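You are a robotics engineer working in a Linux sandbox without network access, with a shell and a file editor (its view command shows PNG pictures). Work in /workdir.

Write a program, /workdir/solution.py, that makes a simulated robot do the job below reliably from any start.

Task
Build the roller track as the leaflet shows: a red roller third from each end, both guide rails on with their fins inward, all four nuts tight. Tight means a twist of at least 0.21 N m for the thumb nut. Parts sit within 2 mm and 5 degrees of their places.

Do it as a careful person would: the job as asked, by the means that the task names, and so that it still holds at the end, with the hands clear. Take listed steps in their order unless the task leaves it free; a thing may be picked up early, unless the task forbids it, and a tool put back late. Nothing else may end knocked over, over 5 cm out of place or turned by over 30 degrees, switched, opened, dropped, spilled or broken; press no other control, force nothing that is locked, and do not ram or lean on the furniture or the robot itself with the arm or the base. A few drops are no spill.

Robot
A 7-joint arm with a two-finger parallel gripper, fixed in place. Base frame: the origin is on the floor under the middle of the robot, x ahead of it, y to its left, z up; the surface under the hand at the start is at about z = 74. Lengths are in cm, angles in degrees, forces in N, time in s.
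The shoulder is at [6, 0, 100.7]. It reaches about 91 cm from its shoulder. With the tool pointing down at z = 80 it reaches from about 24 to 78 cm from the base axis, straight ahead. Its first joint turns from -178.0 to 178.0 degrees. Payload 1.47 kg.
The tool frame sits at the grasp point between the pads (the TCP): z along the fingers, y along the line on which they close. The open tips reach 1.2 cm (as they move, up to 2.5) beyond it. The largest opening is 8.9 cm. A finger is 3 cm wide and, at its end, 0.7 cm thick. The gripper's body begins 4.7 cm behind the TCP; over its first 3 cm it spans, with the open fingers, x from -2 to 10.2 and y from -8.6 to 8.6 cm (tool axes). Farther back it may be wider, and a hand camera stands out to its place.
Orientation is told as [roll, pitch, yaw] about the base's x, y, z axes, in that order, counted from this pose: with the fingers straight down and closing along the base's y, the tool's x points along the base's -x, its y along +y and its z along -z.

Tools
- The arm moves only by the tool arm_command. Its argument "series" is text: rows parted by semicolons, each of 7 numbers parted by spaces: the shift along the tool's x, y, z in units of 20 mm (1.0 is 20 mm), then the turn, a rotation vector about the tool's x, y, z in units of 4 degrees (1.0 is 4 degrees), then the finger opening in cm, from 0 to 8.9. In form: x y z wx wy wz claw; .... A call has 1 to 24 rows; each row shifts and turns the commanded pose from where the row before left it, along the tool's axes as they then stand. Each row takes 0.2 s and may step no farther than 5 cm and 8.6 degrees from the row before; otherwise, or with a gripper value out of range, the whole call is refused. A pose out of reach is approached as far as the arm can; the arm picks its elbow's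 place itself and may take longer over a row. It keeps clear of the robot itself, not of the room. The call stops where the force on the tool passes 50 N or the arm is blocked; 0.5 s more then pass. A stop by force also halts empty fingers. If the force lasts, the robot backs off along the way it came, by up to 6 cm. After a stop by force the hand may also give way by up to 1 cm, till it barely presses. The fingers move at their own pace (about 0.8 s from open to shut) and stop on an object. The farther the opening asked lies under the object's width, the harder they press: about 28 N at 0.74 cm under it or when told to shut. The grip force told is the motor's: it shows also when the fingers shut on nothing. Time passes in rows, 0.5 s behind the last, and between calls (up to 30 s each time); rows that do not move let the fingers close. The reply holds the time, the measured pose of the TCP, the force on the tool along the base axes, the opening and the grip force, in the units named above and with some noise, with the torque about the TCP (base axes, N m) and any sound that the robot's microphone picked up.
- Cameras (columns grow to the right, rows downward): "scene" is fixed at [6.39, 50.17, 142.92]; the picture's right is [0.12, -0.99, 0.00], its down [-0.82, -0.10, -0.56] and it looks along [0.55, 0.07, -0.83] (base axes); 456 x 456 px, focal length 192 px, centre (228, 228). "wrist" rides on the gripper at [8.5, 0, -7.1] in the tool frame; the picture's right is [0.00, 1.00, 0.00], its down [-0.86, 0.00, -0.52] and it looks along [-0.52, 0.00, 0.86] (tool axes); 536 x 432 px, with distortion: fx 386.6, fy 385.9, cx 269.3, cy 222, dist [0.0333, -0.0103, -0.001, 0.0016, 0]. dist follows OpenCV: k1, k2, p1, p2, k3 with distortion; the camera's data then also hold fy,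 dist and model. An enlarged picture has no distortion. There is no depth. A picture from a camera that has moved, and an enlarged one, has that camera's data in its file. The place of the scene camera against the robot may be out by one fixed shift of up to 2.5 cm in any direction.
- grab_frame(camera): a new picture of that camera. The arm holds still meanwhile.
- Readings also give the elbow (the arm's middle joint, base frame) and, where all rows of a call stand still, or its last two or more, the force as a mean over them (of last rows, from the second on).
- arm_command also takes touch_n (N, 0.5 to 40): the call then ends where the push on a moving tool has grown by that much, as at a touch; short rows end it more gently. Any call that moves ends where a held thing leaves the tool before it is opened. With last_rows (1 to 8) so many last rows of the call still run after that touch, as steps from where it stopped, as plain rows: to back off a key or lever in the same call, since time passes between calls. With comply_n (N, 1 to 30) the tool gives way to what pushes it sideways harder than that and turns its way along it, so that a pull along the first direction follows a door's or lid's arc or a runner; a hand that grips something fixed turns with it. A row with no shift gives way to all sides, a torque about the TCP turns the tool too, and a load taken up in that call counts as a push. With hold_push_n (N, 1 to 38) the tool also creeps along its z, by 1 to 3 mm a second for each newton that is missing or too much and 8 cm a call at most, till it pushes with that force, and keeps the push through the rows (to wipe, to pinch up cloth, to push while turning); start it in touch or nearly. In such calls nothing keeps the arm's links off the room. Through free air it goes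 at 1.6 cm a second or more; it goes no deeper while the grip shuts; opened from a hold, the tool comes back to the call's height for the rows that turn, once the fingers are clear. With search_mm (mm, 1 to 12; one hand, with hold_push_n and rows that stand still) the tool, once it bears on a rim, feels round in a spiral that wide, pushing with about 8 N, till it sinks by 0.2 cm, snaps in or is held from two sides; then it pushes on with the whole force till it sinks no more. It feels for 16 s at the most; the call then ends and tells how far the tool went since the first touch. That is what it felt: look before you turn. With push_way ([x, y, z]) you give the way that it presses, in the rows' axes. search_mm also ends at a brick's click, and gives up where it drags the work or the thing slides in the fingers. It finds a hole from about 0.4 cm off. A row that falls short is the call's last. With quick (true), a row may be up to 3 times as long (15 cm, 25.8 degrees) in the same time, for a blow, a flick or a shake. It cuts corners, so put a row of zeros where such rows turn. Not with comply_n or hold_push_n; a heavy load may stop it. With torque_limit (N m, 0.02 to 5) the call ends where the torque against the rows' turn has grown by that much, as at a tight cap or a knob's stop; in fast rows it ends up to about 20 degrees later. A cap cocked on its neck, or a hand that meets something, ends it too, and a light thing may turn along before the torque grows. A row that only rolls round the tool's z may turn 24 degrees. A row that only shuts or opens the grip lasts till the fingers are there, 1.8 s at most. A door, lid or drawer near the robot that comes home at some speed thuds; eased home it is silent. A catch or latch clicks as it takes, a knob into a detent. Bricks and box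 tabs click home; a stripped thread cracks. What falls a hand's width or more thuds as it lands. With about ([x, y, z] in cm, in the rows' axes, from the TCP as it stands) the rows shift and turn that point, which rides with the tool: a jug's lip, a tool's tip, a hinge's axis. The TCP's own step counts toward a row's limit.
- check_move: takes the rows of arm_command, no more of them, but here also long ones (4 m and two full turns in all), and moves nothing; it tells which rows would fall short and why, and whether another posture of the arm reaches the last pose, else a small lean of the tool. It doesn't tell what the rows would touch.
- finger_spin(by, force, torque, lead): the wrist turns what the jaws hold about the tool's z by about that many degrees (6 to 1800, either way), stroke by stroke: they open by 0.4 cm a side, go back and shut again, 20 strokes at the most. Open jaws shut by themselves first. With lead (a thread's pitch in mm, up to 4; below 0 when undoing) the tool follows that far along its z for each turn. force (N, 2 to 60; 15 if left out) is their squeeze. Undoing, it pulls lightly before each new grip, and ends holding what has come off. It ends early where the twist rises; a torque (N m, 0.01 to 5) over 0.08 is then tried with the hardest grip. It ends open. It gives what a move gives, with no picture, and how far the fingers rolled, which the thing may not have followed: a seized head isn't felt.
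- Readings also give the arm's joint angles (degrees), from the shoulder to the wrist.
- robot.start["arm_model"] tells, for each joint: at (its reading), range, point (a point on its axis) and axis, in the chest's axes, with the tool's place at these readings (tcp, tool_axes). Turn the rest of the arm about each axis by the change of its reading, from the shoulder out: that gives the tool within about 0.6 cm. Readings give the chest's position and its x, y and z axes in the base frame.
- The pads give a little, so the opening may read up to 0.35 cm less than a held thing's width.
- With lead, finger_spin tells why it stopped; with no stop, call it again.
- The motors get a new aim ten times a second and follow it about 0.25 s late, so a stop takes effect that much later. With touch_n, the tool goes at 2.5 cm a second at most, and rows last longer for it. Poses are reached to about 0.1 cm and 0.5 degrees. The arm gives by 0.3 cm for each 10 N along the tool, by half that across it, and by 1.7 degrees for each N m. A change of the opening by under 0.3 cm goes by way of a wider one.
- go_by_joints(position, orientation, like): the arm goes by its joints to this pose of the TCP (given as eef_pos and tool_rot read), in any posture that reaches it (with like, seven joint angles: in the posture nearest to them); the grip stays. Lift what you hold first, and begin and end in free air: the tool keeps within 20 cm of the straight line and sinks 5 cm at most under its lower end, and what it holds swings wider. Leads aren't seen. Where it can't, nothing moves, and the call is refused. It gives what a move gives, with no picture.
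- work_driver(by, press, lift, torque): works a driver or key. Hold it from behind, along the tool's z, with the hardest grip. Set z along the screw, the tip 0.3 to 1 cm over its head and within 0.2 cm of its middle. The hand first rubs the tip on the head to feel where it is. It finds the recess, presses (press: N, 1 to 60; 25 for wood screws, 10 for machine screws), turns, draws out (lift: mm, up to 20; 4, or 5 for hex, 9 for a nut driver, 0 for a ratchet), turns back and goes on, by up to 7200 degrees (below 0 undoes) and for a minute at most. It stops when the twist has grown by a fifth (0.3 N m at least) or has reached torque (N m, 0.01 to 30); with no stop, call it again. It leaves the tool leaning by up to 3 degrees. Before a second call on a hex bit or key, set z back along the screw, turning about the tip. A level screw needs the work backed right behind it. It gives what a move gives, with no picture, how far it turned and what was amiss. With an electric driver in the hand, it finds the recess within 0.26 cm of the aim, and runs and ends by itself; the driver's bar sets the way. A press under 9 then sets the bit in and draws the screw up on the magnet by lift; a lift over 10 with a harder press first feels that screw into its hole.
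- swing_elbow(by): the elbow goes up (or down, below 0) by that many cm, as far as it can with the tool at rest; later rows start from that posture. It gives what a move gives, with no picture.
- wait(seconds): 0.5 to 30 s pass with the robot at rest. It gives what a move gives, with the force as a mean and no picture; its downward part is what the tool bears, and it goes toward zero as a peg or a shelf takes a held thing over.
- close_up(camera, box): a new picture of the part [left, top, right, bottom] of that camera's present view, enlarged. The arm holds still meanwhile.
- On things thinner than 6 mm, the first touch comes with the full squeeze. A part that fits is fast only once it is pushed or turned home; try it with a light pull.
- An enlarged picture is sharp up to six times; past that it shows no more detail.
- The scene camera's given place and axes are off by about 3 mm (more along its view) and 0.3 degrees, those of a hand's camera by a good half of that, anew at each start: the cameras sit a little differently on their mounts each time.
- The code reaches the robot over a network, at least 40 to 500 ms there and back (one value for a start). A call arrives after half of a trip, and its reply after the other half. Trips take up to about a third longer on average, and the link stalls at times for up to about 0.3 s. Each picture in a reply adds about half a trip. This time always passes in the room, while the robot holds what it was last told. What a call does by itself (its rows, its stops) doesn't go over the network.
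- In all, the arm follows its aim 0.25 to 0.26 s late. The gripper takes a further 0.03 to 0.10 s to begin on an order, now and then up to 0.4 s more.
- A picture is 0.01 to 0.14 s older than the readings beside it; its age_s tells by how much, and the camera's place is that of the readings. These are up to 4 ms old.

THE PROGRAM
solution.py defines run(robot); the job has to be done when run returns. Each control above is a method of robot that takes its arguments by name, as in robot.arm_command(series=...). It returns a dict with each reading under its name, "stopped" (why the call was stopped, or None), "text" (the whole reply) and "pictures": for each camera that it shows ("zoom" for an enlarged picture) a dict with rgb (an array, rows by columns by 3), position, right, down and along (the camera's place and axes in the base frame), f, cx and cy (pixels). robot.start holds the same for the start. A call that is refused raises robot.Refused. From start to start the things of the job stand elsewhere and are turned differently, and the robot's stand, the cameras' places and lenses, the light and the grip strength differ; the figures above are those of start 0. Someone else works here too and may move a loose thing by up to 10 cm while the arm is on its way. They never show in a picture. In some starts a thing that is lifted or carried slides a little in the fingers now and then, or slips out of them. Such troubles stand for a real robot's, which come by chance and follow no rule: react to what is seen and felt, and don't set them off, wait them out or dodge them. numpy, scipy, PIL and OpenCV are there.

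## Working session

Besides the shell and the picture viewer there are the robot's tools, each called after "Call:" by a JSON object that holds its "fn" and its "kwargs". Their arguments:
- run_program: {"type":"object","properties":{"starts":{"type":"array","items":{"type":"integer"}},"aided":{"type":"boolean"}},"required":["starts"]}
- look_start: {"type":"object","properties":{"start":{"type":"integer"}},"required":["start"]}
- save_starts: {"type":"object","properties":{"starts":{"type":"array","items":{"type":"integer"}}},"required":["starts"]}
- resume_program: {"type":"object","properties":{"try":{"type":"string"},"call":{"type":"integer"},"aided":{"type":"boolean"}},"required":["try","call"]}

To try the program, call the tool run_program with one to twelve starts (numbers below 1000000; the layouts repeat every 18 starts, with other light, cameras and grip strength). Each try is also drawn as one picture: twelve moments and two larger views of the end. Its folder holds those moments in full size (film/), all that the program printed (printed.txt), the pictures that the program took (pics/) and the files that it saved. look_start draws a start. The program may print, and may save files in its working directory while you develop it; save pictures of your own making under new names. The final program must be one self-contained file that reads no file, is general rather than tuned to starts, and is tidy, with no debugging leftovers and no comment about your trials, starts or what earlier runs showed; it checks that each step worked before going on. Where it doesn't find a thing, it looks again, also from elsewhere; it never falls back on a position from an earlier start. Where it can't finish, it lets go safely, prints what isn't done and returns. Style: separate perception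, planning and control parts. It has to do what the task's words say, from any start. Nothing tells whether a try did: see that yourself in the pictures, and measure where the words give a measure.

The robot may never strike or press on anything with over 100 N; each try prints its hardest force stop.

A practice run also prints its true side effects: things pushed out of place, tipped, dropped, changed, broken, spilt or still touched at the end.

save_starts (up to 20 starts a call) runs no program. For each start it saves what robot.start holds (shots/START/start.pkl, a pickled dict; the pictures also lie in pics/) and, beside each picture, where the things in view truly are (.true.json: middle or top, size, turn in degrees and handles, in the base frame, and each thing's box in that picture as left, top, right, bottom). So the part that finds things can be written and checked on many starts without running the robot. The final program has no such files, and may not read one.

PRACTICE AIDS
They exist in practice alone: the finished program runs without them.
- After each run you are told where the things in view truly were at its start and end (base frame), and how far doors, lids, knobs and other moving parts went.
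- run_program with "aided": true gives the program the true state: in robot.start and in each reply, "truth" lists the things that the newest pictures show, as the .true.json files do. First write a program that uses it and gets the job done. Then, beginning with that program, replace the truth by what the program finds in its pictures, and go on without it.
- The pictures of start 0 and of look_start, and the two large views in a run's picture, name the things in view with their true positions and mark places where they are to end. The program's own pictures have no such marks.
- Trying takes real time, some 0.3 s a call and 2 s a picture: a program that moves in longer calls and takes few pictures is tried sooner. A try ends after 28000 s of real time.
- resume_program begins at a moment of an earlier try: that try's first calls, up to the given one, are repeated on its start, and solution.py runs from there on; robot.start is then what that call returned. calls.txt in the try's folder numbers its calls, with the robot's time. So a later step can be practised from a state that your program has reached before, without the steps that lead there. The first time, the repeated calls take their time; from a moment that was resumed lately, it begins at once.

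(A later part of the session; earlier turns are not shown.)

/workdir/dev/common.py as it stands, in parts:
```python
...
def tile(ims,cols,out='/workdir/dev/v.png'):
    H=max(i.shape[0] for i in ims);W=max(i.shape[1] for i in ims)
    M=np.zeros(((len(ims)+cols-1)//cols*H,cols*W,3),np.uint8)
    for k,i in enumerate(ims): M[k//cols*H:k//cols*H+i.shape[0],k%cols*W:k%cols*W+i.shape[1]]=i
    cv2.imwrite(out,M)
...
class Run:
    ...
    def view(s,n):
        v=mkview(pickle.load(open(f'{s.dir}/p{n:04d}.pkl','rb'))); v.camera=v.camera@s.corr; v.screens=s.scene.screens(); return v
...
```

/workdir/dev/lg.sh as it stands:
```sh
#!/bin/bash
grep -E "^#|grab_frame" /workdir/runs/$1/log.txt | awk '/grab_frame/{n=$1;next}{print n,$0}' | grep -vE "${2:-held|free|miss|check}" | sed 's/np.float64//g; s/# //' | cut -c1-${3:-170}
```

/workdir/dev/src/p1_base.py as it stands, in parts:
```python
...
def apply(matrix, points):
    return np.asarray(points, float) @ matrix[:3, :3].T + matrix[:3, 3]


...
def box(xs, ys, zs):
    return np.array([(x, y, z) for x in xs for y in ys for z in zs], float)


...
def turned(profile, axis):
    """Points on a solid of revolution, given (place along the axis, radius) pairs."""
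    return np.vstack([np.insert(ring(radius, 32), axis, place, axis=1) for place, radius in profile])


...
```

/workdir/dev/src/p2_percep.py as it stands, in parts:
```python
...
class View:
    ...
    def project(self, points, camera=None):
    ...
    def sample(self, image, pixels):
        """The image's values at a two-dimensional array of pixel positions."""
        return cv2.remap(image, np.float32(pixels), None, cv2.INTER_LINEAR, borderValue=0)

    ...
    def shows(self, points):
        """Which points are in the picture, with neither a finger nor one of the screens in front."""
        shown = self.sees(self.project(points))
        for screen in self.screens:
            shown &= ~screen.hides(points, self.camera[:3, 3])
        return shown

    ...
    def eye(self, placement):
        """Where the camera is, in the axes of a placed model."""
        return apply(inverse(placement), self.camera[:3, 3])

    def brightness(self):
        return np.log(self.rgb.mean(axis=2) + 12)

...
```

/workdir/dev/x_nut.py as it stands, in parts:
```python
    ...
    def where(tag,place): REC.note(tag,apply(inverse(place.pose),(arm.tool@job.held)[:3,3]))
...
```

```bash
cd /workdir/dev; cat src/p4_control.py; sed -n 1,200p src/p5_job.py
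```

```text
# =============================================================================
# Control
# =============================================================================

SPELL = 1800                       # degrees of turning asked for in one call


class Setback(Exception):
    """A step did not work out; another attempt may."""


class Arm:
    """Moves the hand between poses in the base frame and takes pictures."""

    def __init__(self, robot):
        self.robot = robot
        self.opening = OPEN
        self.correction = np.eye(4)
        self._read(robot.start)
        self.aim = self.tool.copy()
        self.mount = inverse(self.tool) @ camera_pose(robot.start["pictures"]["wrist"])

    def _call(self, name, **arguments):
        try:
            return getattr(self.robot, name)(**arguments)
        except self.robot.Refused as refusal:
            raise Setback(f"the robot refused a move: {refusal}") from None

    def _read(self, reply):
        self.tool = pose(reply["eef_pos"], turn("xyz", reply["tool_rot"]) @ HAND_DOWN)
        self.gap, self.joints = reply["finger_gap"], reply["joint angles"]
        self.stopped = reply["stopped"]

    def _track(self, reply, aim):
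        """Keeps the commanded pose, which the robot does not report, in step with the readings."""
        self._read(reply)
        miss = inverse(aim) @ self.tool
        arrived = not self.stopped and np.linalg.norm(miss[:3, 3]) < 0.8 \
            and np.linalg.norm(rotation_vector(miss[:3, :3])) < 2.0
        self.aim = aim if arrived else self.tool.copy()
        return arrived

    def _rows(self, start, goal, step):
        """Rows along the straight line, each with the pose that it leads to."""
        shift = goal[:3, 3] - start[:3, 3]
        spin = rotation_vector(start[:3, :3].T @ goal[:3, :3])
        count = int(np.ceil(max(np.linalg.norm(shift) / step, np.linalg.norm(spin) / 8.0, 1e-6)))
        rows, here = [], start
        for _ in range(count):
            move = np.r_[here[:3, :3].T @ shift, spin] / count
            here = here @ small_pose(move)
            rows.append((np.r_[move[:3] / 2, move[3:] / 4, self.opening], here))
        return rows

    def move(self, *goals, opening=None, step=4.0, rest=0, **options):
        """Goes straight from goal to goal, then rests for so many rows; tells whether it got there."""
        if opening is not None:
            self.opening = opening
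        rows, here = [], self.aim
        for goal in goals:
            rows += self._rows(here, goal, step)
            here = goal
        rows += self._rows(here, here, step) * rest
        for first in range(0, len(rows), 24):
            batch = rows[first:first + 24]
            series = "; ".join(" ".join(f"{number:.5f}" for number in row) for row, _ in batch)
            if not self._track(self._call("arm_command", series=series, **options), batch[-1][1]):
                return False
        return True

    def settle(self, goal, points=((0, 0, 0),), tolerance=0.05):
        """Goes to the goal and corrects the aim till these points of the tool are level with their places."""
        arrived = self.move(goal, step=2.0, rest=1, touch_n=10)
        for attempt in range(8):
            misses = apply(goal, points) - apply(self.tool, points)
            if not arrived or np.linalg.norm(misses[:, :2], axis=1).max() < tolerance * (1 + attempt / 8):
                break
            spin = rotation_vector(self.tool[:3, :3].T @ goal[:3, :3])
            arrived = self.move(shifted(self.aim, 0.6 * (goal[:3, 3] - self.tool[:3, 3]))
                                @ small_pose(np.r_[0, 0, 0, 0.6 * spin * (np.abs(spin) > 0.12)]), rest=1)
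        return arrived

    def lower(self, depth, push, step=0.15):
        """Goes down by that much, or till it pushes that hard; tells whether it touched."""
        return not self.move(raised(self.aim, -depth), step=step, touch_n=push)

    def slide(self, shift, push):
        """Moves along a surface while pressing on it."""
        self.move(shifted(self.aim, shift), step=0.25, hold_push_n=push)
        self.aim = self.tool.copy()

    def wring(self, held, degrees, push):
        """Turns the load round its upright while pressing it down."""
        load, shares = self.aim @ held, np.linspace(0, 1, int(abs(degrees) / 7.5) + 2)[1:]
        self.move(*(swung(load, share * degrees) @ inverse(held) for share in shares), hold_push_n=push)
        self.aim = self.tool.copy()

    def tug(self):
        """Pulls the load up lightly; tells whether something holds it back."""
        return not self.move(raised(self.aim, 0.7), step=0.1, touch_n=6)

    def grip(self, opening):
        self.move(self.aim, opening=opening)

    def wait(self, seconds=0.5):
        self._read(self._call("wait", seconds=seconds))

    def holds(self, kind):
        return self.opening == 0 and abs(self.gap - kind.width) < 0.3

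    def screw(self, torque):
        """Turns what is between the fingers for a spell; tells the twist at which that ended early, or else 0."""
        self._read(self._call("finger_spin", by=SPELL, torque=torque, lead=THREAD_PITCH_MM))
        self.aim, self.opening = self.tool.copy(), max(self.gap, 2 * NUT_RADIUS + 0.8)
        slipped = re.search(r"(\d+\.\d+) N m", self.stopped or "")
        return float(slipped[1]) if slipped else torque * ("torque asked" in (self.stopped or ""))

    def swing(self, goal):
        """Goes to the goal by the joints, with the elbow up."""
        angles = Rotation.from_matrix(goal[:3, :3] @ HAND_DOWN).as_euler("xyz", degrees=True)
        posture = upright_posture(bearing(goal[:3, 3]))
        try:
            reply = self._call("go_by_joints", position=goal[:3, 3].tolist(), orientation=angles.tolist(), like=posture)
        except Setback:
            return self.move(goal)
        return self._track(reply, goal)

    def look(self):
        picture = self._call("grab_frame", camera="wrist")["pictures"]["wrist"]
        return View(picture, camera_pose(picture) @ self.correction, self.tool, self.gap)


# =============================================================================
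# The job
# =============================================================================

ATTEMPTS = 8                       # for each place
TIGHT = 0.21                       # N m
TORQUES = (0.3, 0.3, 0.3, 0.3, 0.26, 0.23)     # asked for, spell by spell; the last ones suit a weak grip


class Job:
    """Fills the places one by one, checking each step by sight or touch."""

    def __init__(self, robot):
        self.arm = Arm(robot)
        self.scene, self.stages = None, []
        self.load = None           # the part in the hand, where it was taken from
        self.held = None           # its pose in the tool's axes
        self.failed = []           # tool poses of grasps that did not work
        self.drags = []            # tool poses at which parts were to be dragged
        self.troubled = False      # whether something may have fallen onto the frame

    def build(self):
        self.locate_frame()
        self.survey()
        for stage in self.stages:
            for _ in range(3):
                while self.vacancies(stage):
                    self.fill(self.vacancies(stage))
                self.review(stage)
                if not self.vacancies(stage):
                    break
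            else:
                raise Setback("parts do not stay in their places")
        self.review(self.all_places())

    def all_places(self):
        return [place for stage in self.stages for place in stage]

    def vacancies(self, among):
        return [place for place in among if not self.scene.has(place)]

    def unseen(self, kind):
        """Whether fewer loose parts of the kind are known than are needed; one may then lie on another."""
        return len(self.scene.loose(kind)) < sum(place.kind is kind for place in self.vacancies(self.all_places()))

    def fill(self, vacant):
        """Fills the first of these places; a rail goes to the side that it suits."""
        place = vacant[0]
        for attempt in range(ATTEMPTS):
            try:
                REC.note('=====', place.name, attempt)  #DEV
                if attempt:
                    self.raise_elbow()
                    self.take_in(self.look_at(place))
                self.fetch(place)
                if place.kind is RAIL:
                    place = min(vacant, key=lambda side: mismatch(self.load, side))
                if place.kind is NUT:
                    self.seat_nut(place)
                else:
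                    self.seat(place)
                self.confirm(place)
                return
            except Setback as setback:
                print(f"{place.name}: {setback}")
                REC.note('SETBACK', str(setback))  #DEV
                self.troubled = True
                self.clear_hand()
        raise Setback(f"gave up on the {place.name}")

    # ---- Moving and looking

    def go(self, goal, opening):
        """Tells whether the empty hand got to the goal."""
        return self.arm.move(*route(self.arm.aim, goal, self.arm.gap, self.scene), opening=opening, rest=2)

    def travel(self, goal, opening):
        if not self.go(goal, opening):
            raise Setback("the hand did not get where it was sent")

    def raise_elbow(self):
        """Brings the elbow back up if it has wandered to one side, or the forearm back if it has rolled over."""
        if abs(self.arm.joints[2]) > 40 or abs(self.arm.joints[4]) > 100:
            above = overview(self.scene.frame, self.arm.mount)
            self.arm.move(*route(self.arm.aim, above, self.arm.gap, self.scene))
            self.arm.swing(above)

    def look(self, goal=None):
        if goal is not None:
            self.travel(goal, OPEN)
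        view = self.arm.look()
        view.screens = self.scene.screens()
        return view

    def look_at(self, thing):
        kind = thing.kind
        return self.look(viewpoint(apply(thing.pose, kind.centre), kind.viewing_distance, self.arm.mount, self.scene))

    def look_round(self, thing):
        return [self.look(tool) for tool in side_viewpoints(thing, self.arm.mount, self.scene)]

    def take_in(self, view):
        """Updates the scene with what the view shows of the parts that are still needed."""
        self.scene.update(view, dict.fromkeys(place.kind for place in self.vacancies(self.all_places())))

    def locate_frame(self):
        """Sweeps the bench till the frame is in view, then measures it and the camera's mount from several sides."""
        arm, start = self.arm, bearing(self.arm.tool[:3, 3])
        for azimuth in sorted(range(-90, 121, 30), key=lambda azimuth: abs(azimuth - start)):
            arm.swing(survey_pose(azimuth))
            arm.wait()
            frame = find_frame(arm.look())
            if frame is None:
                continue
            self.scene, views = Scene(frame), []
            for tool in frame_viewpoints(frame, arm.mount):
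                self.go(tool, OPEN)
                views.append(arm.look())
            frame, correction, fit = measure_frame(views, frame)
            REC.note('frame', frame[:3, 3], heading(frame[:, 0]), correction[:3, 3], rotation_vector(correction[:3, :3]), fit.support)  #DEV
            if fit.support > 0.82:
                self.scene, self.stages, arm.correction = Scene(frame), places(frame), correction
                _pk.dump((frame, correction), open('cal.pkl', 'wb'))  #DEV
                return
        raise Setback("the frame is not to be seen")

    def survey(self):
        frame = self.scene.frame
        views = [self.look(tool) for tool in lookouts(frame)[:3]]
        self.scene.tint, self.scene.leaflet = bench_tint(views, frame), find_leaflet(views, frame)
        if self.scene.leaflet is None and self.go(survey_pose(bearing(frame[:3, 3]), lean=50), OPEN):
            self.scene.leaflet = find_leaflet([self.look()] + views, frame)
        for view in views:
            view.screens = self.scene.screens()
            self.take_in(view)
        REC.note('leaflet', None if self.scene.leaflet is None else self.scene.leaflet[:3, 3], [(p.kind.name, p.pose[:3, 3].round(1).tolist(), round(float(p.sureness), 2)) for p in self.scene.parts])  #DEV

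    def review(self, among):
        """Looks these places over, and counts as vacant those whose part is not seen there."""
        view = self.look(overview(self.scene.frame, self.arm.mount))
        for place in among:
            if not self.in_place(place, view):
                self.scene.vacate(place)

    def in_place(self, place, view):
        """Whether the view, or failing that further ones with it, show the part in place; a rail takes two at least."""
        if place.kind is not RAIL and seen_in_place(place, [view]):
            return True
        views = [view, self.look_at(place)]
        return seen_in_place(place, views) or seen_in_place(place, views + self.look_round(place))

    def find(self, place):
        """A loose part for the place, with a fresh close view of it."""
        elsewhere = iter(lookouts(self.scene.frame) + [overview(self.scene.frame, self.arm.mount)])
        for _ in range(40):
            hint = choose_part(place, self.scene, self.failed + self.drags)
            if hint is None:
                lookout = next(elsewhere, None)
                if lookout is None:
                    break
                if self.go(lookout, OPEN):
                    self.take_in(self.look())
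                continue
            self.scene.forget(hint)
            view, known = self.look_at(hint), list(self.scene.parts)
            self.take_in(view)
            fresh = [part for part in self.scene.loose(place.kind) if not any(part is old for old in known)]
            REC.note('hint', hint.pose[:3, 3], float(hint.sureness), [(p.pose[:3, 3].round(1).tolist(), round(float(p.sureness), 2)) for p in fresh])  #DEV
            part = min(fresh, key=lambda part: spacing(part.pose, hint.pose), default=None)
            if part is not None and spacing(part.pose, hint.pose) < 1.5:
                if part.sureness > 0.55:
                    return part, view
                self.scene.forget(part)
        raise Setback(f"no loose {place.kind.name} is to be seen")

    def find_fallen(self, kind):
        """A roller that lies on the frame since a setback, if there is one, and a view of it."""
        if not (self.troubled and kind in ROLLERS):
            return None, None
        views = [self.look() for tool in inspection_viewpoints(self.scene.frame, self.arm.mount) if self.go(tool, OPEN)]
        part = fallen_roller(kind, views, self.scene) if len(views) > 2 else None
        self.troubled = part is not None
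        if part is None:
            return None, None
        for other in self.scene.loose(kind):
            if self.scene.over_frame(other.pose[:3, 3]):
                self.scene.forget(other)
        return part, views[0] if self.scene.over_frame(part.pose[:3, 3]) else self.look_at(part)

    def measure(self, part, view):
        """The part as further views show it, from more sides if it lies oddly; None if it is no longer there."""
        grasp, views = self.plan_grasp(part, view), [view]
        if grasp is not None:
            views.append(self.look(hover(grasp.tool, self.scene)))
        placement, plain = refit(part, views, self.scene.bench)
        if not plain:
            views += self.look_round(part)
            placement, _ = refit(part, views, self.scene.bench, [placement])
```

```bash
cd /workdir/dev; sed -n 201,480p src/p5_job.py
```

```text
        part = self.scene.replace(part, placement)
        if still_there(part, views[-1]):
            return part
        REC.note('moved')  #DEV
        self.scene.forget(part)
        self.take_in(views[-1])
        return None

    # ---- Taking hold

    def fetch(self, place):
        """Ends with a part for the place in the hand, or with a nut that already sits on the place's stud."""
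        for _ in range(9):
            self.raise_elbow()
            part, view = self.find_fallen(place.kind)
            if part is None:
                part, view = self.find(place)
                part = self.measure(part, view)
            if part is None:
                continue
            if on_stud(part, place):
                return self.scene.forget(part)
            grasp = self.plan_grasp(part, view)
            if grasp is None:
                self.drag(part, view)
            elif grasp.release is None:
                return self.pick(part, grasp)
            elif part.kind is NUT:
                self.reposition(part, grasp, view)
            else:
                self.right_rail(part, grasp)
        raise Setback("could not get hold of the part")

    def bench_round(self, part, view):
        return free_bench(view, part, self.scene) if part.kind.underside(part.pose) < self.scene.bench + 0.3 else None

    def plan_grasp(self, part, view):
        """After a grasp that did not work, the next needs visible room, or else the part is dragged first."""
        wary = len(tries_at(part, self.failed)) > len(tries_at(part, self.drags))
        blocks, bare = self.scene.obstacles(but=part), self.bench_round(part, view)
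        return choose_grasp(part, self.scene, blocks, bare, self.failed, wary)

    def pick(self, part, grasp):
        arm = self.arm
        REC.note('grasp', grasp.tool[:3, 3], 'tw', twist(grasp.tool), 'lean', lean_of(grasp.tool), grasp.opening, grasp.cost, grasp.release)  #DEV
        self.failed.append(grasp.tool)
        self.travel(hover(grasp.tool, self.scene), grasp.opening)
        arm.settle(raised(grasp.tool, 2.0), tolerance=0.07 if part.kind is NUT else 0.12)
        touched = arm.lower(arm.tool[2, 3] - grasp.tool[2, 3], 4, step=0.4)
        if touched and arm.tool[2, 3] - grasp.tool[2, 3] > part.kind.shortfall:
            if part.kind is RAIL and (self.unseen(RAIL) or len(tries_at(part, self.failed)) > 1):
                arm.slide(brushing_shift(part, self.failed), 6)
            raise Setback("the fingers met something on the way down")
        arm.grip(0)
        if not arm.holds(part.kind):
            raise Setback("the fingers did not close on the part")
        self.scene.forget(part)
        self.held = squared_up(part.kind, inverse(arm.tool) @ part.pose)
        self.load = part._replace(pose=arm.tool @ self.held)
        self.failed.pop()

    def check_load(self):
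        """Notes where to look for the load if it is no longer between the fingers."""
        if self.load is not None and not self.arm.holds(self.load.kind):
            kind, last = self.load.kind, self.arm.tool @ self.held
            self.load = None
            spot = np.r_[apply(last, kind.centre)[:2], self.scene.bench]
            self.scene.parts.append(Part(kind, kind.resting(spot, turn("z", heading(last[:3, 0]))), 1.0))
            raise Setback("the part slipped out of the fingers")

    def drag(self, part, view):
        """Slides a part that lies too close to something out into the open."""
        arm = self.arm
        drag = choose_drag(part, self.scene, self.failed, tries_at(part, self.drags), self.bench_round(part, view))
        self.drags.append(part.pose if drag is None else drag.tool)
        if drag is None:
            raise Setback("there is no room for the fingers")
        REC.note('drag', drag.tool[:3, 3], drag.shift)  #DEV
        self.travel(hover(drag.tool, self.scene), 0)
        arm.settle(raised(drag.tool, 2.0), tolerance=0.1)
        if arm.lower(2.4, 3, step=0.2) and arm.tool[2, 3] - drag.tool[2, 3] < 0.3:
            arm.slide(drag.shift, 6)
            self.scene.replace(part, shifted(part.pose, drag.shift))
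        arm.move(hover(arm.aim, self.scene), step=1.5)

    def reposition(self, part, grasp, view):
        """Puts a nut that is far away or not upright down again, nearer or turned towards upright."""
        views = chain([view], (self.look(tool) for tool in margin_viewpoints(self.scene.frame, self.arm.mount)))
        for view in views:
            placement = choose_resting_place(part, grasp, self.scene, free_bench(view, part, self.scene))
            if placement is not None:
                self.pick(part, grasp)
                return self.put_down(placement @ inverse(part.pose) @ grasp.tool @ self.held)
        self.failed += MOST_REPEATS * [grasp.tool]
        raise Setback("there is no free spot for the nut")

    def right_rail(self, part, grasp):
        """Stands a rail that has fallen over on the rollers, and tips it onto its plate."""
        choice = choose_righting_place(part, grasp, self.scene)
        if choice is None:
            self.failed.append(grasp.tool)
            raise Setback("there is no room to turn the rail over")
        placement, way = choice
        self.scene.forget(part)
        self.pick(part._replace(kind=FALLEN_RAIL), grasp)
        self.put_down(placement, 2.5 * way)
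        self.scene.parts.append(Part(RAIL, pose(placement[:3, 3], turn("z", heading(placement[:3, 0]))), 1.0))

    # ---- Putting down

    def carry(self, goal):
        """Takes the load to above the tool pose `goal`."""
        arm = self.arm
        path = carrying_route(arm.aim, goal, self.load.kind, self.held, self.scene)
        REC.hook(self, path)  #DEV
        arrived = arm.move(*path, step=2.1, rest=2)
        self.check_load()
        if not arrived:
            raise Setback("the part did not get where it was sent")

    def approach(self, place, height, points, tolerance):
        """Brings the load that high over the place, by where the camera shows it in the fingers."""
        arm = self.arm
        self.carry(placing_pose(place, self.held, arm.tool))
        held = fit_held(place.kind, arm.look(), self.held)
        if held is None:
            arm.wait()
            self.check_load()
            raise Setback("the part is not where it should be in the fingers")
        self.held = held
        goal = raised(placing_pose(place, held, arm.tool), height)
        if spacing(goal, arm.aim) > 0.5:
            self.carry(goal)
        arm.settle(goal, apply(held, points), tolerance)
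        self.check_load()
        REC.note('miss', apply(inverse(place.pose), apply(arm.tool @ held, points)))  #DEV

    def height_over(self, place):
        return (self.arm.tool @ self.held)[2, 3] - place.pose[2, 3]

    def let_go(self, retreat=None):
        arm = self.arm
        arm.grip(self.load.kind.width + 2 * self.load.kind.leeway)
        self.load = None
        if retreat is not None:
            arm.move(shifted(arm.aim, retreat), step=0.4, touch_n=8)
        arm.move(hover(arm.aim, self.scene), step=1.5)

    def put_down(self, placement, retreat=None):
        """Leaves the load lying loose at that pose; the open fingers may first retreat by a shift."""
        arm, tool = self.arm, placement @ inverse(self.held)
        self.carry(tool)
        arm.settle(raised(tool, 1.2), tolerance=0.15)
        arm.lower(1.7, 3)
        self.check_load()
        self.scene.parts.append(self.load._replace(pose=placement))
        self.let_go(retreat)

    def press_home(self, place, slack):
        """Lowers the load, a little harder each time that it catches on an edge; tells whether it went home."""
        for push in (4, 7, 7):
            self.arm.lower(self.height_over(place) + 0.3, push)
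            self.check_load()
            REC.note('height', self.height_over(place), apply(inverse(place.pose), apply(self.arm.tool @ self.held, place.kind.ends))[[0, -1]])  #DEV
            if self.height_over(place) < slack:
                return True
        return False

    def seat(self, place):
        """Puts a roller into its slots, or a rail over its studs."""
        if place.kind is RAIL:
            height, points, tolerance, slack = 1.9, box(span(STUD_X), (0,), (0,)), 0.07, 0.45
        else:
            height, points, tolerance, slack = 1.4, place.kind.ends, 0.08, 0.35
        for _ in range(3):
            self.approach(place, height, points, tolerance)
            if self.press_home(place, slack):
                return self.let_go()
        raise Setback("the part does not go home")

    def seat_nut(self, place):
        """Sets the nut on its stud, unless it is there already, and screws it down."""
        arm = self.arm
        if self.load is None:
            tool = at_tip(apply(place.pose, (0, 0, ON_STUD + FLOOR_GAP)), hand_rotation(bearing(place.pose[:3, 3])))
            self.travel(hover(tool, self.scene), NUT.width + 1.4)
            arm.settle(raised(tool, 2.0), tolerance=0.07)
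            if arm.lower(2.0, 3, step=0.3):
                raise Setback("the fingers met something on the way down")
        else:
            self.start_nut(place)
        self.tighten(place)

    def start_nut(self, place):
        """Turns the nut onto its stud till a light pull shows that the thread has caught, and lets go of it."""
        arm = self.arm
        for _ in range(4):
            self.approach(place, 1.3, [(0, 0, 0)], 0.05)
            touched = arm.lower(self.height_over(place) - 0.2, 3, step=0.1)
            self.check_load()
            REC.note('height', self.height_over(place), apply(inverse(place.pose), (arm.tool @ self.held)[:3, 3]))  #DEV
            if touched:
                arm.wring(self.held, -130, 3)
                caught = arm.tug()
                self.check_load()
                REC.note('caught', caught, self.height_over(place), apply(inverse(place.pose), (arm.tool @ self.held)[:3, 3]))  #DEV
                if caught:
                    self.load = None
                    arm.grip(NUT.width + 1.2)
                    return self.centre_on(place)
        raise Setback("the nut does not go onto its stud")

    def centre_on(self, place):
        """Brings the open fingers in line with the stud, and the wrist back to the middle of its range."""
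        tool, wound = self.arm.tool, self.arm.joints[6]
        spot, way = (*place.pose[:2, 3], tool[2, 3]), heading(tool[:3, 0])
        self.arm.move(*(pose(spot, hand_rotation(way + share * wound)) for share in (0, 0.5, 1)))

    def tighten(self, place):
        """Turns the nut till the twist rises, then feels whether it is down on the rail."""
        arm, borne = self.arm, 0
        for torque in TORQUES:
            reached, trouble = arm.screw(torque), arm.stopped
            borne = max(borne, reached)
            if borne >= TIGHT + 0.02 or (trouble and not reached):
                break
            self.centre_on(place)
        arm.move(raised(arm.aim, 2.5), step=1.0)
        self.centre_on(place)
        if borne < TIGHT:
            raise Setback(f"the nut did not get tight: {trouble or 'it goes on turning'}")
        top = at_tip(apply(place.pose, (0, 0, NUT_HEIGHT)), arm.aim[:3, :3])
        arm.move(raised(top, 1.5), step=1.0)
        arm.grip(0)
        touched = arm.lower(2.0, 3)
        excess = arm.tool[2, 3] - top[2, 3]
        REC.note('nut top', excess, touched)  #DEV
        arm.move(hover(arm.aim, self.scene), step=1.5)
        if not touched or excess > 0.25:
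            raise Setback("the nut is not down on the rail")

    def confirm(self, place):
        self.arm.grip(OPEN)
        if not self.in_place(place, self.look()):
            raise Setback("the part is not seen in its place")
        self.scene.filled.append(place)

    def clear_hand(self):
        """Puts back what the hand holds, and lifts the hand clear of the work."""
        arm = self.arm
        if self.load is not None:
            try:
                self.put_down(self.load.pose)
            except Setback as setback:
                print(f"{setback} while it was being put back")
        if self.load is not None:
            arm.lower(arm.tool[2, 3] - self.scene.bench, 3, step=0.4)
            self.let_go()
        if self.scene is not None and arm.tool[2, 3] < self.scene.bench + SAFE_HEIGHT - 0.5:
            if arm.opening == 0:
                arm.grip(min(OPEN, arm.gap + 0.6))
            arm.move(hover(arm.aim, self.scene), step=1.5)

    def report(self):
        if not self.stages:
            return "Not done: nothing has been built."
        left = [place.name for place in self.vacancies(self.all_places())]
        return f"Not done: {', '.join(left)}." if left else "The roller track is built."


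def run(robot):
    job = Job(robot)
    for step in (job.build, job.clear_hand):
        try:
            step()
        except Setback as setback:
            print(f"Stopped: {setback}")
    print(job.report())
```

```bash
cd /workdir/dev; cat common.py; cat t_show.py; cat x_nd.py; cat mkres.py; cat devfoot.py; ./lg.sh 034_start138 'xxxx' 200 | head -80
```

```text
import pickle,sys,glob,time,json
exec(''.join(open(f).read() for f in sorted(glob.glob('/workdir/dev/src/p*.py'))))
def mkview(s):
    r=s['read']; tool=pose(r['eef_pos'],Rotation.from_euler('xyz',r['tool_rot'],degrees=True).as_matrix()@HAND_DOWN)
    return View(s['pic'],camera_pose(s['pic']),tool,r['finger_gap'])
def survey(i): return [mkview(s) for s in pickle.load(open(f'/workdir/dev/survey/{i}.pkl','rb'))]
def truth(i):
    T={}
    for s in pickle.load(open(f'/workdir/dev/survey/{i}.pkl','rb')):
        for t in s['truth']: T[(t['name'],tuple(t['centre']))]=t
    return list(T.values())
def draw(view,pts,sc=1,im=None,col=(255,0,255),camera=None):
    if im is None: im=cv2.resize(np.uint8(view.rgb[:,:,::-1]),None,fx=sc,fy=sc,interpolation=cv2.INTER_CUBIC)
    for u,v in (view.project(pts,camera)+.5)*sc-.5:
        if 0<=u<im.shape[1]-1 and 0<=v<im.shape[0]-1: im[int(round(v)),int(round(u))]=col
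    return im
def tile(ims,cols,out='/workdir/dev/v.png'):
    H=max(i.shape[0] for i in ims);W=max(i.shape[1] for i in ims)
    M=np.zeros(((len(ims)+cols-1)//cols*H,cols*W,3),np.uint8)
    for k,i in enumerate(ims): M[k//cols*H:k//cols*H+i.shape[0],k%cols*W:k%cols*W+i.shape[1]]=i
    cv2.imwrite(out,M)
np.set_printoptions(suppress=True,linewidth=200)
def pics(run): return [pickle.load(open(f,'rb')) for f in sorted(glob.glob(f'/workdir/runs/{run}/p0*.pkl'))]
class _R:
    def note(s,*a):
        if getattr(s,'on',True): print('#',*[np.round(x,3).tolist() if isinstance(x,(np.ndarray,float)) else x for x in a])
REC=_R()
class Run:
    def __init__(s,run):
        s.dir=f'/workdir/runs/{run}'; s.frame,s.corr=pickle.load(open(s.dir+'/cal.pkl','rb')); s.scene=Scene(s.frame)
        have=[int(f[-8:-4]) for f in sorted(glob.glob(s.dir+'/p0*.pkl'))]; s.have=have
        s.scene.tint=bench_tint([s.view(n) for n in have[6:9]],s.frame)
    def view(s,n):
        v=mkview(pickle.load(open(f'{s.dir}/p{n:04d}.pkl','rb'))); v.camera=v.camera@s.corr; v.screens=s.scene.screens(); return v
def overlay(v,kind,p,sc=2,im=None):
    pts=apply(p,kind.edges(v,p).points); return draw(v,pts[v.shows(pts)],sc,im)
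from common import *
run=sys.argv[1]; ns=eval(sys.argv[2]); sc=float(sys.argv[3]) if len(sys.argv)>3 else 1
ims=[]
for n in ns:
    s=pickle.load(open(f'../runs/{run}/p{n:04d}.pkl','rb'))
    im=cv2.resize(np.uint8(s['pic']['rgb'][:,:,::-1]),None,fx=sc,fy=sc,interpolation=cv2.INTER_CUBIC).copy()
    cv2.putText(im,str(n),(5,22),0,0.7,(0,0,255),2); ims.append(im)
tile(ims,3 if sc<1.3 else 2)

SPOTS={'near left nut':(-14.0,-3.5),'near right nut':(10.6,-3.5),'far left nut':(-13.0,4.6),'far right nut':(5,3)}
DONE=set(); ATTEMPTS=3
def HOOK(job,path):
    key=NOW[0]
    if key in DONE or job.load.kind is not NUT or not job.scene.over_frame(path[-1][:3,3],0.5): return
    DONE.add(key); arm=job.arm
    arm.move(*[raised(p,1.5) for p in path],step=2.1)
    at=apply(job.scene.frame,(*SPOTS[key],6.3)); now=(arm.aim@job.held)[:3,3]
    goal=shifted(arm.aim,at-now)
    arm.move(raised(goal,1.0),goal,step=2.1)
    REC.note('DROP',apply(inverse(job.scene.frame),(arm.tool@job.held)[:3,3]))
    arm.move(shifted(arm.aim,(0.5,0.3,0)),step=2.1,opening=arm.gap+1.2)
    arm.grip(0)
    job.check_load()
_fill=Job.fill
def _f(self,v):
    try: _fill(self,v)
    except Setback as s:
        print('GAVE UP',s); self.clear_hand(); self.scene.filled.append(v[0])
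Job.fill=_f
# mkres.py RUN 'filled names predicate (python expr on i=stage index, n=name)' 'todo expr' [extra file]
import pickle,sys,numpy as np
run,filled,todo=sys.argv[1:4]
frame,corr=pickle.load(open(f'/workdir/runs/{run}/cal.pkl','rb'))
s=f'''

def _build(self):
    frame=np.array({frame.tolist()}); corr=np.array({corr.tolist()})
    _pk.dump((frame, corr), open('cal.pkl', 'wb'))
    self.scene,self.stages,self.arm.correction=Scene(frame),places(frame),corr
    P=self.all_places(); S=self.stages
    slot=lambda p:int(p.name.split()[-1]) if p.kind in ROLLERS else 0
    self.scene.filled=[p for p in P if {filled}]
    self.arm.opening=self.arm.gap; self.clear_hand()
    self.survey(); self.troubled=True
    todo=[p for p in P if {todo}]
    while self.vacancies(todo):
        v=self.vacancies(todo); NOW[0]=v[0].name
        self.fill([p for p in v if p.kind is v[0].kind])
    self.review(todo)
Job.build=_build
NOW=[None]
'''
if len(sys.argv)>4: s+=open(sys.argv[4]).read()
open('/workdir/dev/x_res.py','w').write(s)


# ---- development recorder ----
import pickle as _pk, time as _time
class _Rec:
    def __init__(s,robot):
        s.r=robot; s.start=robot.start; s.Refused=robot.Refused; s.n=0; s.log=open('log.txt','w'); s.last=robot.start; s.pics=[]
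    def note(s,*a):
        print('#',*[np.round(x,3).tolist() if isinstance(x,(np.ndarray,float)) else x for x in a],file=s.log,flush=True)
    def hook(s,job,path):
        if 'HOOK' in globals(): HOOK(job,path)
    def __getattr__(s,name):
        f=getattr(s.r,name)
        def g(**k):
            s.n+=1
            try: r=f(**k)
            except s.Refused as e:
                print(s.n,name,'REFUSED',e,file=s.log,flush=True); raise
            kk={a:b for a,b in k.items() if a!='series'}
            if 'eef_pos' in r:
                s.last={a:b for a,b in r.items() if a not in('truth','pictures')}
                extra={a:b for a,b in r.items() if a not in ('truth','pictures','text','t','eef_pos','tool_rot','force','ft_torque','finger_gap','finger_force','joint angles','elbow','chest position','chest axes','stopped',"joints allow a turn about the tool's z of") and not a.startswith('stopped in')}
                print(s.n,name[:6],len(k.get('series','').split(';')),kk or '','t',r['t'],r['eef_pos'],r['tool_rot'],'F',r['force'],'T',r['ft_torque'],'g',r['finger_gap'],r['finger_force'],'J',[round(x) for x in r['joint angles']],(r['stopped'] or '')[:90],extra or '',file=s.log,flush=True)
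            else: print(s.n,name,kk,'' if r.get('pictures') else r['text'],file=s.log,flush=True)
            for p in r.get('pictures',{}).values():
                _pk.dump(dict(pic=p,read=s.last,n=s.n),open('p%04d.pkl'%s.n,'wb'))
            return r
        return g
_run=run
def run(robot):
    global REC
    REC=_Rec(robot); np.set_printoptions(suppress=True,linewidth=200)
    _run(REC)
6 leaflet [56.782, 59.746, 74.005] [('nut', [37.1, 56.7, 74.0], 1.0), ('nut', [31.9, 65.3, 74.0], 1.0), ('nut', [72.4, 19.4, 74.0], 1.0), ('nut', [65.2, -6.0, 74.0], 1.0)]
6 ===== near left nut 0
8 hint [37.069, 56.719, 74.005] 1.0 [([37.1, 56.7, 74.0], 1.0), ([31.9, 65.3, 74.0], 1.0)]
10 refit [37.085, 56.706, 74.005] nut [(0, (-0.0), (0.96), (1.23)), (180, (0.44), (0.89), (1.06))]
10 grasp [37.085, 56.707, 76.755] tw 0.0 lean 0.0 3.9 0.0 None
10 DROP [-13.942, -3.686, 6.35]
10 SETBACK the part slipped out of the fingers
10 ===== near left nut 1
26 hint [31.875, 65.317, 74.005] 1.0 [([31.9, 65.3, 74.0], 1.0)]
28 refit [31.903, 65.306, 73.975] nut [(0, (-0.03), (0.98), (1.24)), (180, (0.41), (0.88), (1.03))]
28 grasp [31.908, 65.317, 76.755] tw 0.0 lean 0.0 3.9 0.0 None
38 held nut [-0.052, -0.04, 2.765] was [-0.014, 0.0, 2.765] sup 1.0
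38 miss [[-0.052, -0.022, 1.34]]
38 height 0.65 [0.052, -0.013, 0.65]
38 caught True 0.611 [-0.036, 0.113, 0.611]
38 nut top -0.025 True
58 check near left nut 1 sup 0.855 off [0.025, 0.047, 0.085] True
58 ===== near right nut 0
60 hint [72.388, 19.425, 74.005] 1.0 [([72.4, 19.4, 74.0], 0.97)]
62 refit [72.431, 19.386, 74.037] nut [(0, (0.03), (0.97), (1.18)), (180, (0.47), (0.89), (1.03))]
62 grasp [72.419, 19.382, 76.755] tw 0.0 lean 0.0 3.9 0.0 None
62 DROP [10.539, -3.423, 6.36]
62 SETBACK the part slipped out of the fingers
62 ===== near right nut 1
76 hint [65.197, -5.972, 74.005] 1.0 [([65.2, -6.0, 74.0], 1.0)]
78 refit [65.214, -6.032, 74.056] nut [(0, (0.05), (1.0), (1.2)), (180, (0.5), (0.91), (1.02))]
78 grasp [65.195, -6.03, 76.755] tw 0.0 lean 0.0 3.9 0.0 None
85 held nut [0.044, -0.003, 2.775] was [0.035, -0.0, 2.775] sup 0.99
85 miss [[-0.013, 0.054, 1.21]]
85 height 0.65 [0.02, 0.024, 0.65]
85 caught True 0.61 [0.016, 0.043, 0.61]
85 nut top -0.015 True
105 check near right nut 1 sup 0.882 off [0.033, 0.032, 0.112] True
105 ===== far left nut 0
127 SETBACK no loose nut is to be seen
127 ===== far left nut 1
151 SETBACK no loose nut is to be seen
151 ===== far left nut 2
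175 SETBACK no loose nut is to be seen
175 ===== far right nut 0
197 SETBACK no loose nut is to be seen
197 ===== far right nut 1
223 SETBACK no loose nut is to be seen
223 ===== far right nut 2
247 SETBACK no loose nut is to be seen
249 check near left nut 1 sup 0.5 off [0.008, 0.048, 0.007] True
251 check near left nut 2 sup 1.0 off [0.018, 0.029, 0.055] True
251 check near right nut 1 sup 0.95 off [0.006, 0.006, 0.025] True
251 check far left nut 1 sup 0.0 off [0.0, 0.0, 0.0] False
253 check far left nut 2 sup 0.2 off [0.025, 0.393, 0.008] False
258 check far left nut 4 sup 0.12 off [0.155, 0.229, 0.048] False
258 check far right nut 1 sup 0.146 off [0.296, 0.285, 0.041] False
260 check far right nut 2 sup 0.11 off [0.166, 0.129, 0.01] False
265 check far right nut 4 sup 0.084 off [0.187, 0.159, 0.278] False
```

```bash
cd /workdir/dev; python3 t_show.py 034_start138 '[24,74,127,129,201,85]' 1.0; ls /workdir/runs/034_start138 | wc -l; du -sh /workdir/runs; df -h /workdir | tail -1
```

```text
103
8.2G	/workdir/runs
/dev/vda        252G  9.8G   72G  12% /
```

View /workdir/dev/v.png

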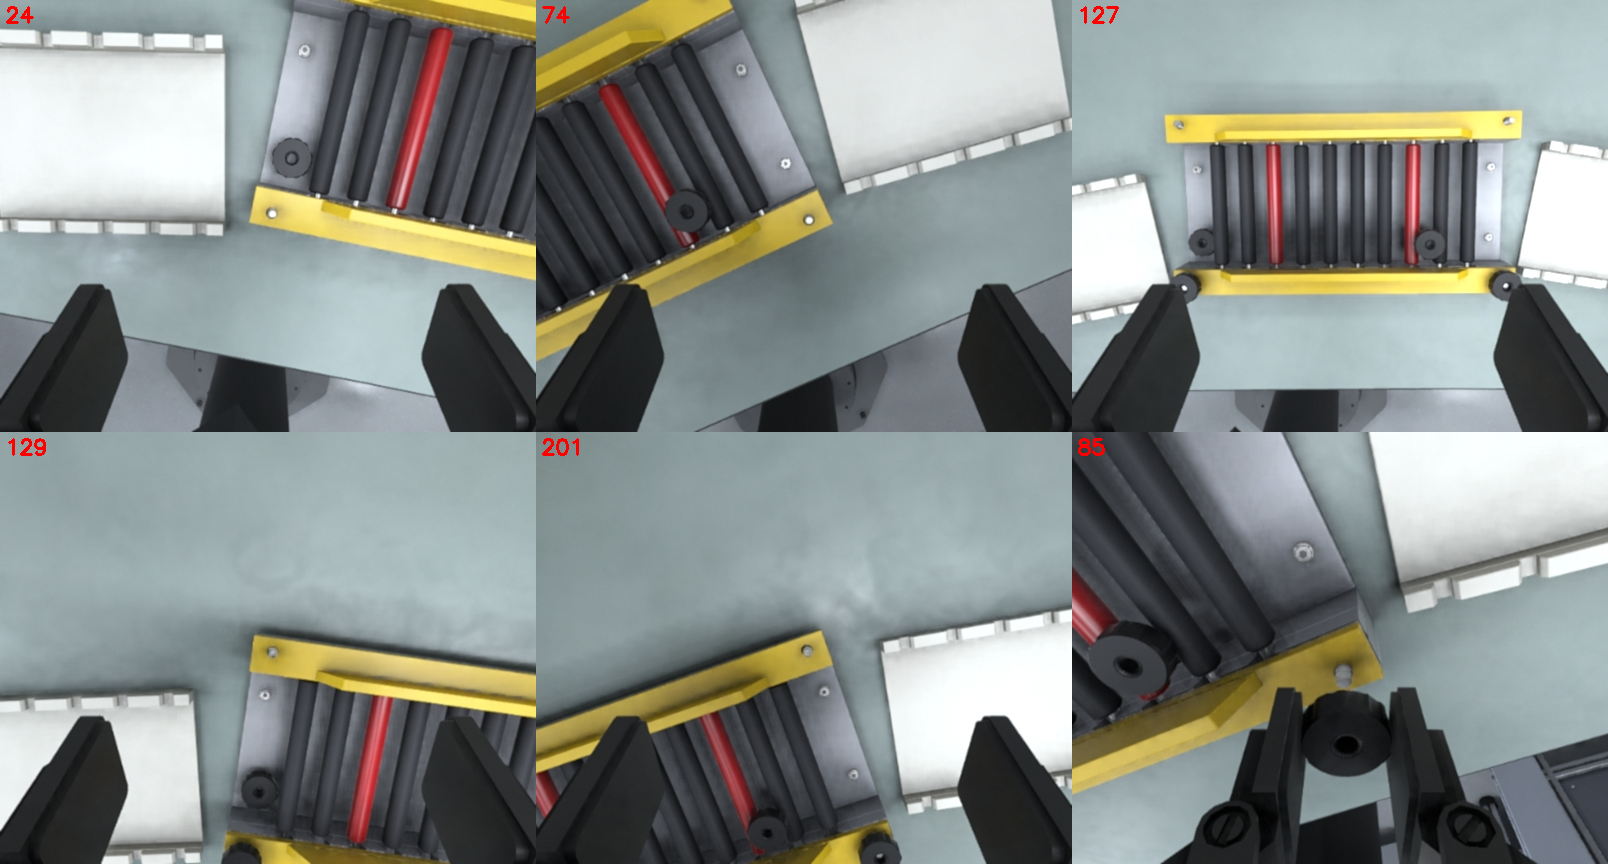

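```bash
cd /workdir/dev; cp -r src src_bak10; cat > n_nut.py <<'EOF'
def disc_scores(view, rims, holes):
    """How much like a nut's upper face the picture is round these points: even and dark, with a rim and a hole."""
    image = cv2.GaussianBlur(view.brightness(), (0, 0), 0.7)

    def rings(middles, *radii):
        points = middles[:, None] + turned([(0, radius) for radius in radii], 2)[::2]
        return np.where(view.shows(points), view.sample(image, view.project(points)), np.nan)

    face, beside = rings(rims, 1.1), rings(rims, 1.65)
    level = np.median(face, axis=1, keepdims=True)
    rim = np.tanh(np.abs(np.nan_to_num(beside - level)) / 0.15).mean(axis=1)
    uneven = np.tanh(np.abs(face - level) / 0.15).mean(axis=1)
    hole = np.tanh((np.median(rings(holes, 0.55), axis=1) - rings(holes, 0.15).mean(axis=1)) / 0.2)
    dark = level[:, 0] < np.log(0.6 * view.light + 12)
    return np.nan_to_num(dark * (rim - 1.5 * uneven + 0.6 * hole)).clip(0)
EOF
cat > t40.py <<'EOF'
from common import *
exec(open('n_nut.py').read())
R=Run(sys.argv[1]); ns=eval(sys.argv[2]); views=[R.view(n) for n in ns]
grid=box(np.arange(-16,16.1,0.2),np.arange(-4.4,4.5,0.2),(0,))
t=time.time()
ims=[]
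for name,floor,rimh in (('floor up',0.4,1.4),('floor down',0.4,0.88),('roll up',3.29,1.4),('roll down',3.5,0.88)):
    S=[disc_scores(v,apply(R.frame,grid+(0,0,floor+rimh)),apply(R.frame,grid+(0,0,floor+1.4))) for v in views]
    s=np.mean(S,axis=0); 
    ims.append(cv2.resize(np.uint8(np.clip(s.reshape(161,-1).T[::-1]*200,0,255)),None,fx=4,fy=4,interpolation=cv2.INTER_NEAREST)[:,:,None].repeat(3,2))
    for k in range(3):
        b=s.argmax(); print(name,grid[b,:2].round(1),s[b].round(2),[round(float(x[b]),2) for x in S]); s[np.linalg.norm(grid-grid[b],axis=1)<1.5]=0
print(time.time()-t)
tile(ims,2)
EOF
python3 t40.py 034_start138 '[24,127,129]'; python3 t40.py 034_start138 '[74,127,201]'; python3 t40.py 034_start138 '[127]'; python3 -c "
from common import *
R=Run('034_start138'); print(R.have)
for n in R.have:
    v=R.view(n); print(n, v.eye(R.frame).round(0), v.shows(apply(R.frame,[(-13.9,-3.7,1.8),(7.8,-3.7,4.7)])), end=' | ')
"
```

```text
floor up [-14.2  -3.8] 0.67 [0.86, 0.69, 0.46]
floor up [ 8.6 -4. ] 0.38 [0.0, 1.15, 0.0]
floor up [-9.4  3.8] 0.29 [0.35, 0.0, 0.52]
floor down [-14.2  -3.8] 0.8 [0.84, 0.89, 0.66]
floor down [ 8.8 -4. ] 0.38 [0.0, 1.15, 0.0]
floor down [-9.4 -1. ] 0.3 [0.39, 0.0, 0.51]
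roll up [ 8.  -3.6] 0.32 [0.0, 0.96, 0.0]
roll up [-12.8  -3.4] 0.31 [0.22, 0.63, 0.08]
roll up [-10.    4.2] 0.28 [0.37, 0.0, 0.48]
roll down [-12.6  -3.4] 0.39 [0.44, 0.7, 0.04]
roll down [ 8.  -3.6] 0.36 [0.0, 1.09, 0.0]
roll down [-5.4  4.2] 0.34 [0.55, 0.0, 0.47]
2.142512798309326
floor up [ 7.  -3.6] 0.62 [1.2, 0.21, 0.44]
floor up [ 8.4 -4.2] 0.45 [0.06, 1.0, 0.28]
floor up [ 3.8 -1.2] 0.37 [0.51, 0.0, 0.58]
floor down [ 8.4 -4. ] 0.57 [0.37, 0.96, 0.37]
floor down [ 6.4 -3.6] 0.54 [1.28, 0.0, 0.35]
floor down [ 3.8 -1.8] 0.32 [0.38, 0.0, 0.57]
roll up [ 7.8 -3.6] 1.03 [1.26, 0.91, 0.91]
roll up [5.  4.4] 0.44 [0.41, 0.0, 0.91]
roll up [ 5.2 -2.4] 0.4 [0.4, 0.16, 0.63]
roll down [ 7.8 -3.6] 1.02 [1.32, 1.05, 0.7]
roll down [ 5.4 -2. ] 0.46 [0.51, 0.41, 0.47]
roll down [ 5.4 -3.6] 0.38 [0.28, 0.32, 0.54]
1.9659919738769531
floor up [ 8.6 -4. ] 1.15 [1.15]
floor up [-14.   -3.8] 0.81 [0.81]
floor up [ 7.2 -3. ] 0.59 [0.59]
floor down [ 8.8 -4. ] 1.15 [1.15]
floor down [-14.2  -3.8] 0.89 [0.89]
floor down [-8.8 -3.8] 0.6 [0.6]
roll up [ 8.  -3.6] 0.96 [0.96]
roll up [-12.8  -3.4] 0.63 [0.63]
roll up [-3.4 -4. ] 0.56 [0.56]
roll down [ 8.  -3.6] 1.09 [1.09]
roll down [-12.6  -3.4] 0.7 [0.7]
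roll down [-5.6  1. ] 0.65 [0.65]
0.6814608573913574
[2, 4, 6, 8, 10, 24, 26, 28, 38, 58, 60, 62, 74, 76, 78, 85, 105, 107, 109, 111, 113, 115, 117, 119, 121, 123, 125, 127, 129, 131, 133, 135, 137, 139, 141, 143, 145, 147, 149, 151, 153, 155, 157, 159, 161, 163, 165, 167, 169, 171, 173, 175, 177, 179, 181, 183, 185, 187, 189, 191, 193, 195, 197, 201, 203, 205, 207, 209, 211, 213, 215, 217, 219, 221, 223, 225, 227, 229, 231, 233, 235, 237, 239, 241, 243, 245, 247, 249, 251, 253, 255, 258, 260, 262, 265]
2 [-0. -2. 49.] [ True  True] | 4 [-29.  -7.  49.] [ True False] | 6 [ 26. -13.  49.] [False False] | 8 [-25.  15.  25.] [False False] | 10 [-26.  19.  18.] [ True False] | 24 [-15.  -4.  29.] [ True False] | 26 [-35.  17.  24.] [False False] | 28 [-37.  21.  18.] [False False] | 38 [-16.   1.  16.] [ True False] | 58 [-17.   1.  21.] [ True False] | 60 [29. 13. 25.] [False False] | 62 [31. 17. 18.] [False False] | 74 [16. -4. 29.] [False  True] | 76 [ 43. -11.  25.] [False False] | 78 [47. -8. 18.] [False False] | 85 [18.  0. 16.] [False  True] | 105 [18.  0. 21.] [False  True] | 107 [-0. -2. 49.] [ True  True] | 109 [-29.  -7.  49.] [ True False] | 111 [ 26. -13.  49.] [False False] | 113 [ 30. -16.  46.] [False  True] | 115 [-0. -1. 46.] [ True  True] | 117 [-33.  -9.  46.] [ True False] | 119 [-44.  -2.  49.] [False False] | 121 [-15.  11.  49.] [ True False] | 123 [17.  7. 49.] [False  True] | 125 [ 42. -12.  49.] [False False] | 127 [-0.  2. 39.] [ True  True] | 129 [-15.  11.  29.] [ True False] | 131 [-0. -2. 49.] [ True  True] | 133 [-29.  -7.  49.] [ True False] | 135 [ 26. -13.  49.] [False False] | 137 [ 30. -16.  46.] [False  True] | 139 [-0. -1. 46.] [ True  True] | 141 [-33.  -9.  47.] [ True False] | 143 [-44.  -2.  49.] [False False] | 145 [-15.  10.  49.]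 [ True False] | 147 [17.  7. 49.] [False  True] | 149 [ 42. -12.  49.] [False False] | 151 [-0.  2. 39.] [ True  True] | 153 [-15.  11.  29.] [ True False] | 155 [-0. -2. 49.] [ True  True] | 157 [-29.  -7.  49.] [ True False] | 159 [ 26. -13.  49.] [False False] | 161 [ 30. -16.  46.] [False  True] | 163 [-0. -1. 46.] [ True  True] | 165 [-34.  -9.  46.] [ True False] | 167 [-44.  -2.  49.] [False False] | 169 [-15.  11.  49.] [ True False] | 171 [17.  7. 49.] [False  True] | 173 [ 42. -12.  49.] [False False] | 175 [-0.  2. 39.] [ True  True] | 177 [-1. -1. 49.] [ True  True] | 179 [-29.  -7.  49.] [ True False] | 181 [ 26. -13.  50.] [False False] | 183 [ 30. -17.  46.] [False  True] | 185 [-1. -1. 47.] [ True  True] | 187 [-34.  -9.  46.] [ True False] | 189 [-45.  -2.  49.] [False False] | 191 [-15.  11.  49.] [ True False] | 193 [16.  7. 49.] [False  True] | 195 [ 42. -12.  49.] [False False] | 197 [-0.  2. 39.] [ True  True] | 201 [16. 11. 29.] [False  True] | 203 [-0. -2. 49.] [ True  True] | 205 [-29.  -7.  49.] [ True False] | 207 [ 26. -13.  49.] [False False] | 209 [ 30. -16.  46.] [False  True] | 211 [-0. -1. 46.] [ True  True] | 213 [-33.  -9.  46.] [ True False] | 215 [-44.  -2.  49.] [False False] | 217 [-15.  10.  49.] [ True False] | 219 [16.  7. 49.] [False  True] | 221 [ 42. -12.  49.] [False False] | 223 [-0.  2. 39.] [ True  True] | 225 [15. 11. 29.] [False  True] | 227 [-0. -2. 49.] [ True  True] | 229 [-29.  -7.  49.] [ True False] | 231 [ 26. -13.  49.] [False False] | 233 [ 30. -16.  46.] [False  True] | 235 [-0. -1. 46.] [ True  True] | 237 [-34.  -9.  46.] [ True False] | 239 [-44.  -2.  49.] [False False] | 241 [-15.  10.  49.] [ True False] | 243 [17.  7. 49.] [False  True] | 245 [ 42. -12.  49.] [False False] | 247 [-0.  2. 39.] [ True  True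] | 249 [-0.  2. 39.] [ True  True] | 251 [-15.  -4.  29.] [ True False] | 253 [-15.  11.  29.] [ True False] | 255 [-7. 10. 19.] [ True False] | 258 [-23.   8.  19.] [ True False] | 260 [15. 11. 29.] [False  True] | 262 [23.  6. 20.] [False  True] | 265 [ 7. 11. 19.] [False False] | 
```

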